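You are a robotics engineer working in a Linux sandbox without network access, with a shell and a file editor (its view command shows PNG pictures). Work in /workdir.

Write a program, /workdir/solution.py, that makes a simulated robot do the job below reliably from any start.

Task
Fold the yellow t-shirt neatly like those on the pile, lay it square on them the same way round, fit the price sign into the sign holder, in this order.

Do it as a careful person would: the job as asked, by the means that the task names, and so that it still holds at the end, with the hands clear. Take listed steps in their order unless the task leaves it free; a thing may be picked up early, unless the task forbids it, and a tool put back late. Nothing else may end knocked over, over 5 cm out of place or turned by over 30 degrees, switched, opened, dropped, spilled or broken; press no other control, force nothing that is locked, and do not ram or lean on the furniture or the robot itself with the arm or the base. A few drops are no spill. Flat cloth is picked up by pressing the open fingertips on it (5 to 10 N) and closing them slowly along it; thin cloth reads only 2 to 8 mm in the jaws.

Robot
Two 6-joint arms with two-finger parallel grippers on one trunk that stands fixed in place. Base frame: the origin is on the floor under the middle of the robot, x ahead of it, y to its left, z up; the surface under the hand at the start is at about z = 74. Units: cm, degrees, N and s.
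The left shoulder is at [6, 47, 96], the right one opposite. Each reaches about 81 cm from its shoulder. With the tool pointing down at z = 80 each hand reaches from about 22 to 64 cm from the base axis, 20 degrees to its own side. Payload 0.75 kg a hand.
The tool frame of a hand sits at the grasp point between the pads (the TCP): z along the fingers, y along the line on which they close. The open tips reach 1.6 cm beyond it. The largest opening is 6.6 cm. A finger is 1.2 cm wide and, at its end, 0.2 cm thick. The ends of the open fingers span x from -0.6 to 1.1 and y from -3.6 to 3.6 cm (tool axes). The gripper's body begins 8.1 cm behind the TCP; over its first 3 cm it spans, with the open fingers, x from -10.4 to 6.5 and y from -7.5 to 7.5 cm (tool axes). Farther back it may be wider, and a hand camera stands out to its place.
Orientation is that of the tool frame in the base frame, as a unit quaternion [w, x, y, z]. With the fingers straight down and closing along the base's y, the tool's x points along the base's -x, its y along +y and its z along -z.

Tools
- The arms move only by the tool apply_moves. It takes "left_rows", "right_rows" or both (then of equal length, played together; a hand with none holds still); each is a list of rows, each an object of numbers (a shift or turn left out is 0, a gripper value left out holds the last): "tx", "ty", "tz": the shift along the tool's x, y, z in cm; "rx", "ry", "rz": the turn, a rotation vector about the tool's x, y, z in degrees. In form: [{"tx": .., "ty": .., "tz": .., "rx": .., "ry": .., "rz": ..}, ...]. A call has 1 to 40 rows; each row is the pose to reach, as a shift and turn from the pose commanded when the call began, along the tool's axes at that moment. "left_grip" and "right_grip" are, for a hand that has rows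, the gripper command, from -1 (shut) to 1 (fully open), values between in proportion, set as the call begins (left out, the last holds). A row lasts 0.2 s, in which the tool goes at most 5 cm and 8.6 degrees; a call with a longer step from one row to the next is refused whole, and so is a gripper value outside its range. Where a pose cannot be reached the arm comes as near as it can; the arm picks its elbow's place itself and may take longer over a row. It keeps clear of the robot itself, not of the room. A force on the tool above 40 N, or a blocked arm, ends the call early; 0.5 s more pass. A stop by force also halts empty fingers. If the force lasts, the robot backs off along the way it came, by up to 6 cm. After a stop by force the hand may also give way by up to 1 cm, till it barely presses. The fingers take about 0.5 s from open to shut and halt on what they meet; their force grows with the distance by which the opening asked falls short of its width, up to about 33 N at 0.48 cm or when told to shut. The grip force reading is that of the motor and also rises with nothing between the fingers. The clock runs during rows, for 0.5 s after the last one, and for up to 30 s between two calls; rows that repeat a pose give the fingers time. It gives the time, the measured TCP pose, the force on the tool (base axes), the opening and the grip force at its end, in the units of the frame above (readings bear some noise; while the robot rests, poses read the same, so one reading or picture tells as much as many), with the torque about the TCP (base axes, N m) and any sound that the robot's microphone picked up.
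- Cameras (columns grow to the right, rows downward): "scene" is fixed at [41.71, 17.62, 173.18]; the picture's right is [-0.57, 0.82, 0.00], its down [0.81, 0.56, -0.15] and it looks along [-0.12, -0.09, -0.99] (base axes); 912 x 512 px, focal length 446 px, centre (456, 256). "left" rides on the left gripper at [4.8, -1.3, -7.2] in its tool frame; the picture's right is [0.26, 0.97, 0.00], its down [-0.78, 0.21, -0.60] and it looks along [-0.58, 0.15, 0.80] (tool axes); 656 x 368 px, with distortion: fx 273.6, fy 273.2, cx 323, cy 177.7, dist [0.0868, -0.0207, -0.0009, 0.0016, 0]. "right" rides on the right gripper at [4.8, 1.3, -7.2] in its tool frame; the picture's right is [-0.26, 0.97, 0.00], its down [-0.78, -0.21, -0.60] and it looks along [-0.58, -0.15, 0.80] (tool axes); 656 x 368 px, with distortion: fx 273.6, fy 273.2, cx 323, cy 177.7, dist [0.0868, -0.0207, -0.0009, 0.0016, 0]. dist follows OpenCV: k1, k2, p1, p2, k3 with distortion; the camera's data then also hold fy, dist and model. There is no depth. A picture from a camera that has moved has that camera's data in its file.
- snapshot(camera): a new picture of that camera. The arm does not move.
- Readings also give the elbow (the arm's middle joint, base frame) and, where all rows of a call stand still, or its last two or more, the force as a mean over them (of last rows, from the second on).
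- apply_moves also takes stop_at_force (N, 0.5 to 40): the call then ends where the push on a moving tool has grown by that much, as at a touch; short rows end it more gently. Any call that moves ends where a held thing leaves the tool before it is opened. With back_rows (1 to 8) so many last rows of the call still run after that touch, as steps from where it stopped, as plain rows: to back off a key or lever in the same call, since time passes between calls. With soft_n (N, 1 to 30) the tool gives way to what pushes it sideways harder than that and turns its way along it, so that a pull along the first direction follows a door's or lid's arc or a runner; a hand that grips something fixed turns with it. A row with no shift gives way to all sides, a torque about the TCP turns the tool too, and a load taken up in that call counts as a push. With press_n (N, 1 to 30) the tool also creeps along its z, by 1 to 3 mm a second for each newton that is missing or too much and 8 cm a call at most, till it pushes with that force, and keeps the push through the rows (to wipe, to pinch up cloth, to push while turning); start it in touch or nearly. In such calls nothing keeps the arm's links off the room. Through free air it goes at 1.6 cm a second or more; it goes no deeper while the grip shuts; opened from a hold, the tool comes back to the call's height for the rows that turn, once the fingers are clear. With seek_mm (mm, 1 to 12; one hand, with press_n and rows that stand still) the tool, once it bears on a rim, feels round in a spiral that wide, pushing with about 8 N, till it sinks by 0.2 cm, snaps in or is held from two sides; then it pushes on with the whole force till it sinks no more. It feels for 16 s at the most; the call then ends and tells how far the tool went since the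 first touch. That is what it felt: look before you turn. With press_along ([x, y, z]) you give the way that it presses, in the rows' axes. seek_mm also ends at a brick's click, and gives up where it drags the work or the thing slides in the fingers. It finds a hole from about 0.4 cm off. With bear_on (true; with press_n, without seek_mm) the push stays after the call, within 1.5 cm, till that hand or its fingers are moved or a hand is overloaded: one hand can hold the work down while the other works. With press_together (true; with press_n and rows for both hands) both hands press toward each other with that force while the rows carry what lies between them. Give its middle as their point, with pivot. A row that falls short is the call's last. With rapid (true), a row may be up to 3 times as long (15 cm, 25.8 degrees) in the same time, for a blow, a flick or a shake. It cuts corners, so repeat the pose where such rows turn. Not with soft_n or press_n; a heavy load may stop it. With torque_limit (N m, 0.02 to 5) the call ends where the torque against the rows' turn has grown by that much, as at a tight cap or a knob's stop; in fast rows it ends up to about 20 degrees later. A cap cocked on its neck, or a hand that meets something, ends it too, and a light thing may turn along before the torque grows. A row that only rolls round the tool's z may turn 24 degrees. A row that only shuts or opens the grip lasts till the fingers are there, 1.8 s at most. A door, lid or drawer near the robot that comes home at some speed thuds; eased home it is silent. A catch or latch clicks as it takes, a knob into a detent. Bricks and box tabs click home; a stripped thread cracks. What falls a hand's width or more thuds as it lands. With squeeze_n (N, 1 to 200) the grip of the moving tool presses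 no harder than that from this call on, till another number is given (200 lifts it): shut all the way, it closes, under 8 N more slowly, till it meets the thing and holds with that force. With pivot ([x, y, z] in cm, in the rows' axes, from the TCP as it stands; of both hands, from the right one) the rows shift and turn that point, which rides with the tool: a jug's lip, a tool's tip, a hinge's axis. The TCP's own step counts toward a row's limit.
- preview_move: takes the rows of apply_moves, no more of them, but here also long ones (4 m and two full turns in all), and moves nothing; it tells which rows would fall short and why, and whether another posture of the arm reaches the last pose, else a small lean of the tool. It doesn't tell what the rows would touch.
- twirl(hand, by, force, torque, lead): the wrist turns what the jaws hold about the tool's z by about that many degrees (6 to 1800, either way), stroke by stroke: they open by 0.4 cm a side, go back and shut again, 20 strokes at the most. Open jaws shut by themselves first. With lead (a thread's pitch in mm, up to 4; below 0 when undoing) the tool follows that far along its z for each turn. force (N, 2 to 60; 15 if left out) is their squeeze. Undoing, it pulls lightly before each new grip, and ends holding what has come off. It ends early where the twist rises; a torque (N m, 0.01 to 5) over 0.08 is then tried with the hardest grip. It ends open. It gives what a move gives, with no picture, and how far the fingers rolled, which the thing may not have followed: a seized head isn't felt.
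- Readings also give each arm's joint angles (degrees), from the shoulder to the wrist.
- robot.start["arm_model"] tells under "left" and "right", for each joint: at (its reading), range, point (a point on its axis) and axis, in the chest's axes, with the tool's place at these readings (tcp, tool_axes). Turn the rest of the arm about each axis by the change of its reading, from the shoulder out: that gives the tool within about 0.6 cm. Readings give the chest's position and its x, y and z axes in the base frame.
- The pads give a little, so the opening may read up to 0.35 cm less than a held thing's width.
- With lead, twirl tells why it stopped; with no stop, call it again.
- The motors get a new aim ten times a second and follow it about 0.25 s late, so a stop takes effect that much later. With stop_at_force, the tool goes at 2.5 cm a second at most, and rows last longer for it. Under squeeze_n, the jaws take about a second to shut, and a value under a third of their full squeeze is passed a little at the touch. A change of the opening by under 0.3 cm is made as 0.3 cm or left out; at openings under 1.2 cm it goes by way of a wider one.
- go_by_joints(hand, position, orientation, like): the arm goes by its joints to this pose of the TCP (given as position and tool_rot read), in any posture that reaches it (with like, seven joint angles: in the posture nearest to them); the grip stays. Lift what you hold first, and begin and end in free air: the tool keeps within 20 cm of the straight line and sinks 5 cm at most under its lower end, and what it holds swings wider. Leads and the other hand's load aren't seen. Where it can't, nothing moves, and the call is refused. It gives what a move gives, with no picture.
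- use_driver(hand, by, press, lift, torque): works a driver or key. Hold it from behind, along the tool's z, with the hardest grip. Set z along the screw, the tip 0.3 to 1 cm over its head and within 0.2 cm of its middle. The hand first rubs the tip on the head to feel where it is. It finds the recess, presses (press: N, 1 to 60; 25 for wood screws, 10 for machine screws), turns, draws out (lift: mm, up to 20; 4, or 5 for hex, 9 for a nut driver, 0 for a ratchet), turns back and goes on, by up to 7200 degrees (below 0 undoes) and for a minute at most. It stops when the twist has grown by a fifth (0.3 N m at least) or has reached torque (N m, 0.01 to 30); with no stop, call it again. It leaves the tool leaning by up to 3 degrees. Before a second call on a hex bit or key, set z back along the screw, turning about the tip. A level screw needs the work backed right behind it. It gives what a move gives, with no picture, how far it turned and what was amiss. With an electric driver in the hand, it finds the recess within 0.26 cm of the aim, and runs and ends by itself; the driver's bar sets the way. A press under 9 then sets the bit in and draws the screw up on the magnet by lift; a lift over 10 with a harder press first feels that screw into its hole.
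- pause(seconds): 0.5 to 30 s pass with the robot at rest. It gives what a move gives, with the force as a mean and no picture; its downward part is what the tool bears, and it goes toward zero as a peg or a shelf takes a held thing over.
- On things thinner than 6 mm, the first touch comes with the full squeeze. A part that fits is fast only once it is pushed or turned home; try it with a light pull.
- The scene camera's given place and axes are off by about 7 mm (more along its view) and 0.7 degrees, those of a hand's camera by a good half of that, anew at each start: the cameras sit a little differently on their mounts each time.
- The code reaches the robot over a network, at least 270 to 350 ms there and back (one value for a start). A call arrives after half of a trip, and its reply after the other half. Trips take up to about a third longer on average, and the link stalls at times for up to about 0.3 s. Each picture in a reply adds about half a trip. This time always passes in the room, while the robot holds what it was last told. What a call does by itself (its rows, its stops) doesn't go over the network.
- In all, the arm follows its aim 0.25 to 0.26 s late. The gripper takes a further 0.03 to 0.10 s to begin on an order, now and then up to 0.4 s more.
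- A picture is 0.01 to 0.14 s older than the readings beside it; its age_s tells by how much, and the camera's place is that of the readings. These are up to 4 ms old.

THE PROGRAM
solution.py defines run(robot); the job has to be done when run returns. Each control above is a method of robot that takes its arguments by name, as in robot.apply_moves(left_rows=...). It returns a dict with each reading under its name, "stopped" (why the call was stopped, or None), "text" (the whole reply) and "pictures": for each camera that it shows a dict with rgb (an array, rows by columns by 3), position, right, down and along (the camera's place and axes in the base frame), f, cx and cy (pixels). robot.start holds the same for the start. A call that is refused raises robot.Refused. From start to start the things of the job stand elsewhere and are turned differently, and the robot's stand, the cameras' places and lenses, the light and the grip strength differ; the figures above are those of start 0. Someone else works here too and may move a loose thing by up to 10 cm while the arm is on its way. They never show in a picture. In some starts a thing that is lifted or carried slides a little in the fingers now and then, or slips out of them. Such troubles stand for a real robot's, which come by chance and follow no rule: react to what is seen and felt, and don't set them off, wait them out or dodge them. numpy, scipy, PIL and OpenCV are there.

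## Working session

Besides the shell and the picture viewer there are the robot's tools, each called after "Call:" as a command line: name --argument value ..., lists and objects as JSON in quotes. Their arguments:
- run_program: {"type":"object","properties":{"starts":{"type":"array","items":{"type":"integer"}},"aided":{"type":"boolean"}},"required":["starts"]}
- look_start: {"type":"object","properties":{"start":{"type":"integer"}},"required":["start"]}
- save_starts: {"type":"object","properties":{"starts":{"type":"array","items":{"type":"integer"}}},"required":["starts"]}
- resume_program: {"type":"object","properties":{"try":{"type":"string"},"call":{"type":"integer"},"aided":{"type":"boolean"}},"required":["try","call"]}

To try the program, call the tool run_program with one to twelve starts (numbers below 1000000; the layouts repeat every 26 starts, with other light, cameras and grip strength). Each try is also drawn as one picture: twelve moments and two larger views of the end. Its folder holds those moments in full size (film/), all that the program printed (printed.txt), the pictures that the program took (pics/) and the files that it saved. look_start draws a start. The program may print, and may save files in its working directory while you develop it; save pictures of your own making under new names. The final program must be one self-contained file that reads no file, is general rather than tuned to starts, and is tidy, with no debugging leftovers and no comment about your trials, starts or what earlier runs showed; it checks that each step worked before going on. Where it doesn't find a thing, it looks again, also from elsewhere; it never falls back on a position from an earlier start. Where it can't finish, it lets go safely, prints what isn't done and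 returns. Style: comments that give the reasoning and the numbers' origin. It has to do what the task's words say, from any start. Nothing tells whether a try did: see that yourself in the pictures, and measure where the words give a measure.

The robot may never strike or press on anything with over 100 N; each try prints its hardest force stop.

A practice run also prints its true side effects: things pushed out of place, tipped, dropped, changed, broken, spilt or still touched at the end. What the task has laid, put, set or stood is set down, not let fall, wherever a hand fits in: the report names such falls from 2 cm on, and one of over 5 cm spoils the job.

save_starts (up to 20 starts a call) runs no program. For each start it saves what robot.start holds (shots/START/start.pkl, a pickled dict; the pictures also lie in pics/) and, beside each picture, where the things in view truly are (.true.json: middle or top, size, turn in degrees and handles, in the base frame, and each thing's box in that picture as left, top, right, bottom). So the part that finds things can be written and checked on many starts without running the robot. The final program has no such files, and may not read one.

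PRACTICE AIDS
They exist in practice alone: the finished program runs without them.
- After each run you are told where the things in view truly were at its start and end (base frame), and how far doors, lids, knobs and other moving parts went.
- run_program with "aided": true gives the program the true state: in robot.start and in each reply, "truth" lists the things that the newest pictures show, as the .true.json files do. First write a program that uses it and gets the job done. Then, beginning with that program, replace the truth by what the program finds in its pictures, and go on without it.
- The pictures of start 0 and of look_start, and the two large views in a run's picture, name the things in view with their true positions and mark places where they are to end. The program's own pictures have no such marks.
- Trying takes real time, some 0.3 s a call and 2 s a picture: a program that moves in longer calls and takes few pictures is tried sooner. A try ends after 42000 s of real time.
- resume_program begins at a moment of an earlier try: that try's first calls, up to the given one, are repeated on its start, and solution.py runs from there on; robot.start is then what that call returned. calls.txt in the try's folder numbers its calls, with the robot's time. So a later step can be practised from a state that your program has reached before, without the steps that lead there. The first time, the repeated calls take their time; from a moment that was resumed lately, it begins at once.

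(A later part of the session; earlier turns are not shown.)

```bash
cd /workdir; for r in 039:123 038:123 039:135; do d=runs/${r%:*}_start${r#*:}; echo == $r; grep CAL $d/log.txt; awk '/^FLAT \(/{f=1} f&&/^DOUBLED \(/{exit} f' $d/log.txt | grep -v "miss\|park" | cut -c1-215 | head -42; done
```

```text
== 039:123
CAL 8 [-0.01  0.05 -0.26] [-0.24  0.43  0.35] [-0.19  0.79  0.16  0.2 ] [ 0.98 -3.16 -0.15 -0.21]
FLAT (56.6 15.9 h-50.0) (44.1 29.8 h-55.7) 0.59 0.47766298 1.0 [22.89  1.48 24.05  3.13]
   FIND PILE (55.0 -8.3 h4.4) 1.0 0.66731054
[85 hover t=171.9 w=1331] l [66.2 21.5 92. ] e[-0.2  0.3 -1. ] F[-8  3 -1] o4.0 g0.1 q[38  1 66  0] | r [43.9  5.7 91.9] e[-0.1 -0.3 -1.1] F[-6 -7 -2] o4.03 g0.0 q[32  3 72  0] 
  snap 86 scene ('own', [[55.7, 40.9, 74.2], [30.7, 23.9, 74.8], [41.3, -4.2, 74.1], [77.8, 20.1, 76.1]], [57.6, 14.3, 74.2], 78.5) ([56.0, -8.5], 4.0) ([55.9, -8.1], 2.0)
DISTURBED 0.0
[87 pinch t=175.1 w=1335] l [65.  21.5 77.6] e[-0.3  0.3 -0.6] F[-2  2  1] o3.5 g0.0 q[ 46 -38  57  78] | r [43.5  5.4 77.9] e[-0.1 -0.2 -0.4] F[1 2 1] o3.52 g0.0 q[42 -6 58 26] 
[88 pinch t=176.6 w=1348] l [65.3 21.3 76. ] e[-0.2  0.3  0. ] F[-6  5  7] o3.48 g0.1 q[ 44 -39  56  79] | r [43.6  5.5 76.2] e[-0.1 -0.3  0. ] F[-6 -7  7] o3.52 g0.3 q[42 -6 56 26] 
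[89 pinch t=178.4 w=1376] l [65.4 21.2 76. ] e[-0.1  0.2  0. ] F[-6  4  6] o3.48 g0.1 q[ 44 -39  56  79] 
[90 pinch t=180.5 w=1408] l [65.5 21.  76. ] e[ 0.1 -0.2 -0. ] F[-2  1  7] o1.3 g0.0 q[ 43 -39  56  79] 
[91 shut_on_cloth t=182.1 w=1433] l [65.6 20.9 75.9] e[ 0.1 -0.1  0.2] F[ 2 -2 11] o0.0 g19.6 q[ 43 -39  56  79] 
GRIP left [(0.0, 19.6)]
[92 pinch t=183.9 w=1462] r [43.6  5.6 76.2] e[-0.1 -0.2  0. ] F[-4 -6  8] o3.55 g0.1 q[41 -6 56 26] 
[93 pinch t=185.5 w=1492] r [43.9  5.6 76.2] e[0.2 0.  0. ] F[-2 -3  7] o1.15 g1.0 q[40 -6 56 26] 
[94 shut_on_cloth t=187.0 w=1515] r [44.   5.8 76.2] e[0.1 0.2 0.3] F[ 1  3 13] o0.38 g8.0 q[40 -6 56 26] 
[95 shut_on_cloth t=188.6 w=1540] r [44.   5.9 76.2] e[0.1 0.3 0.3] F[ 1  0 12] o0.5 g1.4 q[41 -6 55 26] 
[96 shut_on_cloth t=189.8 w=1559] r [44.   5.8 76.2] e[0.1 0.3 0.3] F[ 0  0 10] o0.28 g24.8 q[41 -6 55 26] 
GRIP right [(0.38, 8.0), (0.28, 24.8)]
[97 pinch t=191.1 w=1580] l [65.7 21.1 76. ] e[0.2 0.1 0.3] F[-6  5  9] o3.45 g0.1 q[ 43 -40  56  79] 
[98 pinch t=192.7 w=1608] l [64.  20.5 77.6] e[-0.3 -0.1 -0.6] F[ 1 -1  1] o3.5 g0.0 q[ 45 -32  59  74] 
[99 pinch t=194.1 w=1628] l [64.4 20.6 76.1] e[-0.2 -0.1 -0. ] F[-7  4  8] o3.48 g0.0 q[ 44 -32  58  74] 
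[100 pinch t=195.9 w=1659] l [64.5 20.6 76.1] e[-0.1 -0.1 -0. ] F[-4  2  8] o3.48 g0.2 q[ 43 -32  58  74] 
[101 pinch t=197.9 w=1693] l [64.7 20.5 76. ] e[ 0.2 -0.1 -0.1] F[ 1 -3 11] o1.25 g0.1 q[ 43 -32  58  74] 
[102 shut_on_cloth t=198.9 w=1709] l [64.7 20.5 76. ] e[0.  0.  0.3] F[-8  4  9] o0.2 g25.2 q[ 42 -32  58  74] 
GRIP left [(0.2, 25.2)]
DOUBLED PLAN (43.6 -6.0 h6.3) (55.2 -8.5 h6.3)
[103 carry t=202.2 w=1756] l [ 70.3  16.2 107.8] e[ 0.4 -0.  -3.4] F[-4  2 -3] o0.2 g24.8 q[37  0 43 54] | r [ 47.3   0.9 111.8] e[-0.  -0.1 -1.4] F[-5 -5 -2] o0.28 g25.2 q[38  4 67 15] 
[104 carry t=205.8 w=1796] l [ 67.7  10.6 108. ] e[ 0.3  0.2 -1.2] F[-3  2 -1] o0.2 g24.3 q[ 34   0  44 120] | r [ 70.6 -17.  110.3] e[-0.2  0.2 -1.4] F[-2  0  0] o0.28 g25.0 q[ 36   3  41 -71] 
[105 carry t=207.2 w=1817] l [ 67.5  10.6 102.1] e[ 0.2  0.2 -1.1] F[-5  3  0] o0.2 g25.3 q[ 34   1  47 120] | r [ 70.6 -16.9 104.9] e[-0.2  0.2 -0.8] F[-2  0  0] o0.28 g24.9 q[ 38   4  43 -71] 
[106 carry t=208.8 w=1836] l [66.2 10.8 96.6] e[ 0.1  0.2 -1.2] F[-7  3 -1] o0.2 g25.1 q[ 35   1  52 120] | r [ 69.4 -17.5  98.5] e[-0.5  0.3 -1.4] F[-8 -4 -3] o0.28 g25.0 q[ 37   4  52 -71] 
[107 carry t=210.2 w=1857] l [60.3 10.3 90.1] e[-0.   0.3 -3.7] F[ 6 -5  0] o0.17 g25.0 q[ 57   1  46 123] | r [ 64.  -18.3  92.7] e[-0.4  0.1 -3.8] F[7 5 0] o0.28 g25.1 q[ 59   4  47 -70] 
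[108 carry t=211.9 w=1882] l [53.1  9.5 86.4] e[-0.2  0.4 -3.1] F[ 4 -4 -2] o0.17 g24.3 q[ 80   1  30 128] | r [ 56.6 -19.1  88.6] e[-0.4 -0.1 -3.1] F[ 5  4 -1] o0.28 g25.4 q[ 87   4  30 -68] 
[109 carry t=213.5 w=1913] l [46.8  8.9 81.1] e[-0.3  0.6 -2.5] F[ 5 -4 -3] o0.17 g24.9 q[ 95   1  17 133] | r [ 50.2 -19.9  83.4] e[-0.5 -0.1 -2.5] F[ 4  3 -2] o0.28 g25.0 q[106   4  14 -65] 
[110 carry t=214.8 w=1934] l [44.5  8.5 79.7] e[-0.2  0.5 -2.1] F[ 4 -3 -1] o0.17 g25.7 q[ 99   1  14 134] | r [ 47.9 -20.1  81.7] e[-0.5 -0.1 -2.3] F[ 4  3 -1] o0.28 g25.1 q[110   4  14 -64] 
[111 carry t=215.8 w=1954] l [42.2  8.4 78.5] e[-0.3  0.6 -2.3] F[ 5 -4 -2] o0.17 g24.8 q[101   0  14 137] | r [ 45.7 -20.4  81.4] e[-0.6 -0.2 -2.1] F[ 4  4 -2] o0.28 g24.8 q[113   4  13 -63] 
[112 leave_fold t=217.0 w=1976] l [42.   8.4 78.5] e[-0.4  0.7 -2.3] F[ 2 -1 -2] o2.48 g0.0 q[102   1  14 137] | r [ 45.6 -20.5  81.4] e[-0.7 -0.3 -2.1] F[ 1  0 -2] o2.48 g0.0 q[114   3  13 -62] 
[113 leave_fold t=218.5 w=1997] l [38.8  8.  79.6] e[-0.1  0.6 -2.1] F[ 3 -4 -3] o2.48 g0.1 q[106  -9  13 149] | r [ 42.3 -20.8  82.4] e[-0.4 -0.2 -2. ] F[ 4  3 -1] o2.48 g0.0 q[120  -3  12 -54] 
[114 release t=219.5 w=1997] l [38.8  8.  79.6] e[-0.2  0.7 -2.1] F[ 2 -4 -2] o2.48 g0.0 q[106  -9  13 149] | r [ 42.3 -20.9  82.4] e[-0.5 -0.3 -2. ] F[ 4  3 -2] o2.48 g0.1 q[120  -3  12 -54] 
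[115 release t=220.9 w=1998] l [38.7  7.9 88.1] e[-0.2  0.6 -2.6] F[ 0  1 -3] o2.48 g0.1 q[103  -4  26 145] | r [ 41.9 -20.6  90.9] e[-0.7 -0.3 -2.5] F[-1 -1 -2] o2.48 g0.0 q[116   0  28 -57] 
  snap 119 scene ('own', [[59.1, 2.3, 74.2], [66.2, -16.4, 78.1], [54.0, -21.7, 74.1], [53.7, 14.0, 75.3]], [63.7, -4.6, 79.1], 81.7)
== 038:123
CAL 8 [-0.11  0.05 -0.14] [-0.2   0.4   0.48] [-0.22  0.91  0.17  0.24] [ 1.   -3.28 -0.14 -0.25]
FLAT (56.8 15.8 h-45.0) (40.1 30.3 h-47.6) 0.51 0.7157387 1.0 [26.08  1.55 27.29  3.3 ]
   FIND PILE (55.0 -8.6 h6.1) 1.0 0.6068799
[83 hover t=164.2 w=1337] l [64.4 23.5 92.1] e[-0.4  0.2 -0.9] F[-7  3 -2] o4.0 g0.0 q[40  1 72  0] | r [44.9  4.7 92.1] e[-0.2 -0.1 -1. ] F[-6 -8 -2] o4.03 g0.1 q[35  3 71  0] 
  snap 84 scene ('own', [[52.6, 40.6, 74.2], [30.0, 19.6, 74.5], [43.2, -3.8, 75.9], [77.5, 22.9, 76.0]], [57.9, 14.8, 74.2], 79.8) ([55.9, -8.9], 5.0) ([55.8, -8.4], 4.0)
DISTURBED 0.0
[85 pinch t=167.6 w=1342] l [63.9 23.1 77.8] e[-0.2  0.2 -0.4] F[2 0 0] o3.5 g0.1 q[ 44 -29  63  77] | r [44.8  4.2 78. ] e[-0.  -0.2 -0.4] F[2 0 2] o3.52 g0.0 q[41 -1 60 13] 
[86 pinch t=169.0 w=1360] l [64.1 23.  76.1] e[-0.2  0.3 -0. ] F[-7  4  7] o3.48 g0.1 q[ 43 -30  62  77] | r [44.8  4.3 76.2] e[-0.  -0.3 -0.1] F[-5 -8  7] o3.52 g0.2 q[40 -1 58 13] 
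[87 pinch t=170.8 w=1389] l [64.1 23.  76.1] e[-0.1  0.3 -0. ] F[-6  4  6] o3.48 g0.2 q[ 43 -30  62  77] 
[88 pinch t=172.5 w=1410] l [64.3 22.7 76. ] e[ 0.2 -0.3 -0.1] F[-2  1  7] o1.23 g1.1 q[ 42 -30  62  78] 
[89 shut_on_cloth t=173.5 w=1423] l [64.3 22.7 76. ] e[ 0.  -0.   0.3] F[-7  4  8] o0.0 g20.0 q[ 42 -30  62  78] 
GRIP left [(0.0, 20.0)]
[90 pinch t=175.3 w=1442] r [44.9  4.4 76.2] e[ 0.  -0.2 -0.1] F[-1 -3  8] o3.52 g0.8 q[40 -1 58 13] 
[91 pinch t=177.5 w=1473] r [45.   4.5 76.2] e[0.1 0.  0. ] F[-2 -5  8] o1.32 g0.2 q[40 -1 58 14] 
[92 shut_on_cloth t=179.0 w=1496] r [45.   4.5 76.2] e[ 0.  -0.   0.3] F[-4 -4  6] o0.47 g5.0 q[40 -1 58 14] 
[93 shut_on_cloth t=180.6 w=1521] r [45.   4.5 76.2] e[0.  0.  0.3] F[-1  0  9] o0.6 g1.5 q[40 -1 58 13] 
[94 shut_on_cloth t=181.6 w=1536] r [45.   4.5 76.2] e[0.  0.  0.3] F[ 0 -1 10] o0.3 g24.6 q[40 -1 58 14] 
GRIP right [(0.47, 5.0), (0.3, 24.6)]
[95 pinch t=182.8 w=1552] l [64.5 22.9 76. ] e[0.3 0.2 0.3] F[ 4 -2 14] o3.42 g0.0 q[ 42 -31  62  78] 
[96 pinch t=184.4 w=1576] l [62.8 22.2 77.5] e[-0.4  0.  -0.8] F[-2  1  2] o3.5 g0.0 q[ 42 -23  66  72] 
[97 pinch t=185.9 w=1596] l [63.4 22.1 76.1] e[-0.3 -0.1 -0.1] F[-7  4  8] o3.48 g0.1 q[ 39 -24  66  73] 
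[98 pinch t=187.7 w=1616] l [63.5 22.  76.1] e[-0.2 -0.1 -0.1] F[-4  1  7] o3.48 g0.1 q[ 39 -24  66  73] 
[99 pinch t=189.6 w=1637] l [63.6 22.  76. ] e[ 0.1 -0.1 -0.1] F[-8  4  8] o1.23 g0.0 q[ 39 -24  65  73] 
[100 shut_on_cloth t=191.1 w=1656] l [63.6 22.  76. ] e[0.  0.  0.3] F[-2  2  9] o0.33 g4.6 q[ 39 -24  65  73] 
[101 shut_on_cloth t=192.7 w=1675] l [63.7 22.  76. ] e[0.  0.  0.3] F[-4  0  9] o0.42 g0.0 q[ 39 -24  65  73] 
[102 shut_on_cloth t=193.7 w=1688] l [63.7 22.  76. ] e[0.1 0.  0.3] F[-4  0  9] o0.2 g24.9 q[ 39 -24  65  73] 
GRIP left [(0.33, 4.6), (0.2, 24.9)]
DOUBLED PLAN (43.5 -7.3 h8.1)
[103 carry t=197.0 w=1719] l [ 69.4  18.6 108.3] e[ 0.2 -0.  -2.8] F[-4  2 -2] o0.2 g26.1 q[39  0 47 59] | r [ 49.3   0.4 112.1] e[ 0.1  0.1 -1.1] F[-6 -5 -4] o0.28 g25.0 q[33  4 68  5] 
[104 carry t=200.4 w=1757] l [ 66.7   9.9 107.7] e[ 0.1  0.1 -1.5] F[-7  3 -2] o0.2 g25.1 q[ 38   0  42 110] | r [ 71.2 -17.3 110.3] e[ 0.1  0.2 -1.5] F[-8 -4 -3] o0.25 g25.7 q[ 33   4  43 -73] 
[105 carry t=201.8 w=1772] l [ 66.6   9.9 102. ] e[-0.   0.1 -1.3] F[-7  4 -3] o0.2 g25.1 q[ 38   1  45 110] | r [ 71.1 -17.3 105. ] e[ 0.1  0.2 -0.7] F[0 1 0] o0.25 g25.0 q[ 35   3  45 -73] 
[106 carry t=203.3 w=1789] l [65.6 10.4 96.7] e[ 0.   0.1 -1.2] F[-5  3 -1] o0.2 g24.6 q[ 38   1  51 110] | r [ 69.6 -17.8  98.4] e[-0.2  0.2 -1.4] F[-9 -3 -2] o0.25 g25.4 q[ 33   3  55 -73] 
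[107 carry t=204.8 w=1811] l [59.7  9.6 90.2] e[-0.1  0.3 -3.6] F[ 7 -5 -2] o0.2 g25.3 q[ 58   1  45 110] | r [ 64.1 -18.8  92.8] e[-0.1  0.  -3.7] F[7 4 0] o0.25 g24.8 q[ 58   4  48 -73] 
[108 carry t=206.4 w=1837] l [52.5  8.6 86.3] e[-0.2  0.4 -3.1] F[ 5 -5 -2] o0.2 g25.1 q[ 80   1  30 111] | r [ 56.8 -19.8  88.8] e[-0.2 -0.1 -3. ] F[ 5  4 -1] o0.25 g24.5 q[ 87   4  31 -70] 
[109 carry t=208.1 w=1868] l [46.1  7.8 80.9] e[-0.3  0.7 -2.7] F[ 5 -4 -1] o0.2 g25.3 q[ 95   1  16 111] | r [ 50.3 -20.8  83.6] e[-0.5 -0.1 -2.3] F[ 4  3 -2] o0.25 g25.1 q[106   3  15 -67] 
[110 carry t=209.4 w=1889] l [44.   7.1 79.9] e[-0.1  0.5 -2. ] F[ 3 -2 -1] o0.2 g25.5 q[ 97  -1  15 112] | r [ 48.2 -21.2  82. ] e[-0.3 -0.1 -2. ] F[ 3  3 -2] o0.25 g24.8 q[110   4  14 -67] 
[111 carry t=210.7 w=1917] l [41.5  7.  78.4] e[-0.2  0.6 -2.3] F[ 3 -5 -2] o0.2 g25.1 q[100   0  14 111] | r [ 45.8 -21.5  81.5] e[-0.5 -0.2 -1.9] F[ 4  4 -2] o0.25 g24.9 q[114   4  14 -66] 
[112 leave_fold t=211.9 w=1937] l [41.4  7.2 78.3] e[-0.4  0.7 -2.4] F[ 2 -2 -2] o2.5 g0.1 q[100   0  14 111] | r [ 45.8 -21.6  81.5] e[-0.5 -0.3 -1.9] F[ 3  2 -2] o2.45 g0.0 q[114   4  13 -65] 
[113 leave_fold t=213.4 w=1943] l [38.2  6.6 79.2] e[-0.1  0.7 -2.4] F[ 2 -3 -2] o2.5 g0.0 q[104  -9  14 123] | r [ 42.4 -22.   82.5] e[-0.4 -0.2 -1.7] F[ 3  2 -2] o2.45 g0.1 q[121  -2  12 -57] 
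[114 release t=214.4 w=1943] l [38.2  6.6 79.2] e[-0.2  0.7 -2.4] F[ 3 -4 -3] o2.5 g0.1 q[104  -9  14 123] | r [ 42.4 -22.1  82.5] e[-0.4 -0.2 -1.7] F[ 3  2 -2] o2.45 g0.1 q[121  -3  12 -57] 
[115 release t=215.9 w=1945] l [38.1  6.5 87.8] e[-0.2  0.6 -2.8] F[ 0  0 -2] o2.5 g0.0 q[102  -5  27 119] | r [ 42.2 -21.9  91.1] e[-0.5 -0.3 -2.1] F[ 0 -1 -3] o2.45 g0.1 q[117   0  28 -60] 
  snap 119 scene ('own', [[60.1, 1.5, 76.4], [65.2, -16.5, 78.4], [58.9, -15.5, 80.3], [54.1, 13.7, 75.6]], [65.0, -4.9, 79.8], 82.4)
== 039:135
CAL 8 [-0.04 -0.41 -0.52] [-0.1  -0.19  0.15] [ 0.15 -0.44  0.1   0.  ] [ 0.87 -2.66 -0.09  0.1 ]
FLAT (58.8 17.8 h-45.0) (42.4 33.7 h-45.2) 0.99 0.67269045 1.0 [25.73 -0.12 26.92  1.6 ]
   FIND PILE (58.8 -7.1 h-2.8) 1.0 0.5861766
[108 hover t=224.2 w=1314] l [67.5 28.1 91.8] e[-0.2  0.4 -1.2] F[-8  2 -2] o4.04 g0.1 q[38  0 70  0] | r [48.3  7.4 91.5] e[-0.3 -0.5 -1.5] F[-5 -6 -1] o4.05 g0.0 q[39  3 53  0] 
  snap 109 scene ('own', [[53.2, 43.6, 74.2], [30.7, 22.0, 75.0], [45.1, -3.5, 75.9], [77.5, 26.5, 75.4]], [55.7, 17.5, 74.2], 79.8) ([58.4, -7.8], -2.0) ([58.1, -7.7], -5.0)
DISTURBED 0.0
[110 pinch t=227.8 w=1320] l [66.4 27.8 77.7] e[-0.2  0.4 -0.7] F[-2  2  2] o3.54 g0.1 q[ 46 -36  60  79] | r [47.9  6.9 77.5] e[-0.2 -0.3 -0.7] F[2 1 1] o3.45 g0.0 q[45 -5 40 13] 
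[111 pinch t=229.2 w=1337] l [66.7 27.5 76.1] e[-0.2  0.5 -0.2] F[-6  4  6] o3.52 g0.1 q[ 43 -37  60  80] | r [48.2  7.2 75.8] e[-0.1 -0.4 -0.4] F[-4 -6  6] o3.45 g0.0 q[42 -5 40 13] 
[112 pinch t=231.1 w=1357] l [66.9 27.4 76. ] e[-0.   0.4 -0.2] F[-2  1  6] o3.52 g0.0 q[ 43 -37  60  80] 
[113 pinch t=232.8 w=1379] l [66.9 27.3 76. ] e[ 0.  -0.1 -0. ] F[-6  3  7] o1.14 g1.0 q[ 42 -37  60  80] 
[114 shut_on_cloth t=234.3 w=1403] l [67.  27.2 76. ] e[ 0.1 -0.1  0.3] F[-5  2  9] o0.34 g24.9 q[ 42 -38  60  80] 
GRIP left [(0.34, 24.9)]
[115 pinch t=236.2 w=1440] r [48.3  7.4 75.7] e[ 0.  -0.2 -0.4] F[-5 -7  8] o3.45 g0.0 q[42 -5 40 13] 
[116 pinch t=237.3 w=1461] r [48.4  7.4 75.6] e[ 0.1  0.  -0.1] F[ 0 -2  4] o1.06 g0.4 q[42 -5 40 13] 
[117 shut_on_cloth t=238.9 w=1496] r [48.4  7.4 75.6] e[-0.   0.   0.2] F[-3 -3  8] o0.0 g19.5 q[42 -5 39 13] 
GRIP right [(0.0, 19.5)]
[118 pinch t=240.2 w=1524] r [48.   7.9 75.7] e[-0.4  0.5  0.3] F[-1  2  9] o3.46 g0.2 q[42 -5 39 14] 
[119 pinch t=241.8 w=1564] r [48.5  7.9 77.5] e[-0.4 -0.1 -0.7] F[0 0 1] o3.49 g0.0 q[46 -8 34 16] 
[120 pinch t=243.4 w=1597] r [48.9  8.  75.7] e[-0.4 -0.  -0.4] F[-6 -7  5] o3.49 g0.0 q[44 -8 34 16] 
[121 pinch t=245.3 w=1637] r [49.   8.1 75.7] e[-0.3  0.1 -0.4] F[-6 -7  7] o3.49 g0.1 q[43 -8 33 16] 
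[122 pinch t=247.3 w=1681] r [49.3  8.  75.6] e[ 0.2 -0.  -0.1] F[-4 -6  8] o1.26 g0.0 q[43 -8 33 16] 
[123 shut_on_cloth t=248.9 w=1717] r [49.4  8.2 75.5] e[0.2 0.2 0.3] F[1 0 7] o0.18 g25.1 q[43 -8 32 16] 
GRIP right [(0.18, 25.1)]
DOUBLED PLAN (47.5 -2.3 h-5.0) (58.3 -7.0 h-5.0)
[124 carry t=252.2 w=1774] l [ 72.1  23.5 106.6] e[ 0.2  0.1 -4.6] F[ 0  0 -3] o0.3 g24.9 q[40  0 45 56] | r [ 53.2   4.4 109.4] e[ 0.3  0.8 -4.1] F[-1  0 -2] o0.18 g25.7 q[37  3 47  3] 
[125 carry t=255.4 w=1814] l [ 73.6   9.1 108. ] e[-0.3  0.  -1.7] F[-8  3 -1] o0.29 g25.3 q[ 32   1  11 105] | r [ 72.2 -18.5 110.2] e[ 0.3  0.3 -1.6] F[-9 -2 -3] o0.18 g24.9 q[ 33   3  41 -62] 
[126 carry t=256.9 w=1834] l [ 73.9   9.  102.8] e[-0.  -0.  -0.9] F[0 0 1] o0.29 g25.2 q[ 35   0  11 107] | r [ 72.  -18.6 104.9] e[ 0.1  0.2 -0.9] F[1 1 1] o0.18 g25.0 q[ 36   3  42 -62] 
[127 carry t=258.5 w=1855] l [72.4  9.5 95.4] e[-0.2 -0.3 -1.4] F[-6  3  0] o0.27 g24.7 q[ 36  -2  24 107] | r [ 70.5 -19.3  98.8] e[-0.2  0.2 -1.1] F[1 1 1] o0.18 g26.0 q[ 40   3  48 -62] 
[128 carry t=260.0 w=1879] l [66.4 10.7 89.3] e[-0.5 -0.  -4.2] F[ 4 -3 -1] o0.27 g24.9 q[ 41   0  44 108] | r [ 65.  -18.8  92.3] e[-0.1 -0.  -3.8] F[ 7  3 -1] o0.18 g25.4 q[ 56   3  47 -60] 
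[129 carry t=261.7 w=1912] l [59.6 11.  86.2] e[-0.5  0.2 -3.6] F[ 7 -4 -1] o0.27 g24.9 q[ 65   0  37 111] | r [ 57.8 -18.   88.8] e[-0.1 -0.1 -3.1] F[ 5  3 -1] o0.18 g25.4 q[ 82   3  32 -56] 
[130 carry t=263.4 w=1949] l [53.2 11.6 81. ] e[-0.6  0.4 -2.9] F[ 4 -3 -2] o0.27 g24.9 q[ 86  -1  21 114] | r [ 51.3 -17.8  83.6] e[-0.2 -0.3 -2.4] F[ 3  3 -2] o0.18 g25.4 q[100   4  17 -53] 
[131 carry t=264.6 w=1978] l [50.9 11.5 79.2] e[-0.5  0.4 -2.9] F[ 4 -2 -2] o0.27 g24.6 q[ 92  -1  16 116] | r [ 48.9 -17.5  81.9] e[-0.3 -0.4 -2.3] F[ 4  2 -1] o0.18 g24.7 q[105   5  14 -52] 
[132 carry t=265.7 w=2002] l [48.7 11.8 78.7] e[-0.5  0.4 -2.7] F[ 3 -3 -2] o0.27 g24.9 q[ 97   0  12 116] | r [ 47.  -17.1  81.4] e[-0.2 -0.4 -2.2] F[ 3  3 -2] o0.18 g25.3 q[107   3  14 -49] 
[133 leave_fold t=267.4 w=2032] l [48.5 11.8 78.7] e[-0.7  0.4 -2.7] F[ 3 -2 -3] o2.48 g0.0 q[ 98  -1  12 118] | r [ 46.9 -17.1  81.3] e[-0.3 -0.4 -2.2] F[0 0 0] o2.48 g0.0 q[107   4  14 -49] 
[134 leave_fold t=268.9 w=2038] l [45.3 12.3 80. ] e[-0.4  0.6 -2.4] F[ 3 -2 -1] o2.48 g0.1 q[105 -10  10 128] | r [ 43.4 -16.8  82.2] e[-0.2 -0.3 -2.2] F[ 3  2 -2] o2.48 g0.1 q[113  -3  13 -40] 
[135 release t=269.9 w=2038] l [45.2 12.4 80. ] e[-0.4  0.6 -2.4] F[ 3 -3 -2] o2.48 g0.1 q[105 -10  10 128] | r [ 43.4 -16.8  82.2] e[-0.3 -0.3 -2.2] F[ 2  3 -2] o2.48 g0.1 q[113  -3  13 -40] 
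[136 release t=271.4 w=2039] l [45.4 12.2 88.4] e[-0.4  0.4 -2.9] F[-1  0 -2] o2.48 g0.1 q[102  -4  23 122] | r [ 43.1 -16.6  90.9] e[-0.4 -0.3 -2.5] F[-1 -1 -3] o2.48 g0.1 q[109  -1  28 -42] 
  snap 140 scene ('own', [[67.8, 10.9, 74.2], [67.5, -17.6, 77.9], [56.2, -19.1, 70.4], [58.0, 16.2, 75.6]], [68.4, -4.1, 79.5], 81.1)
```

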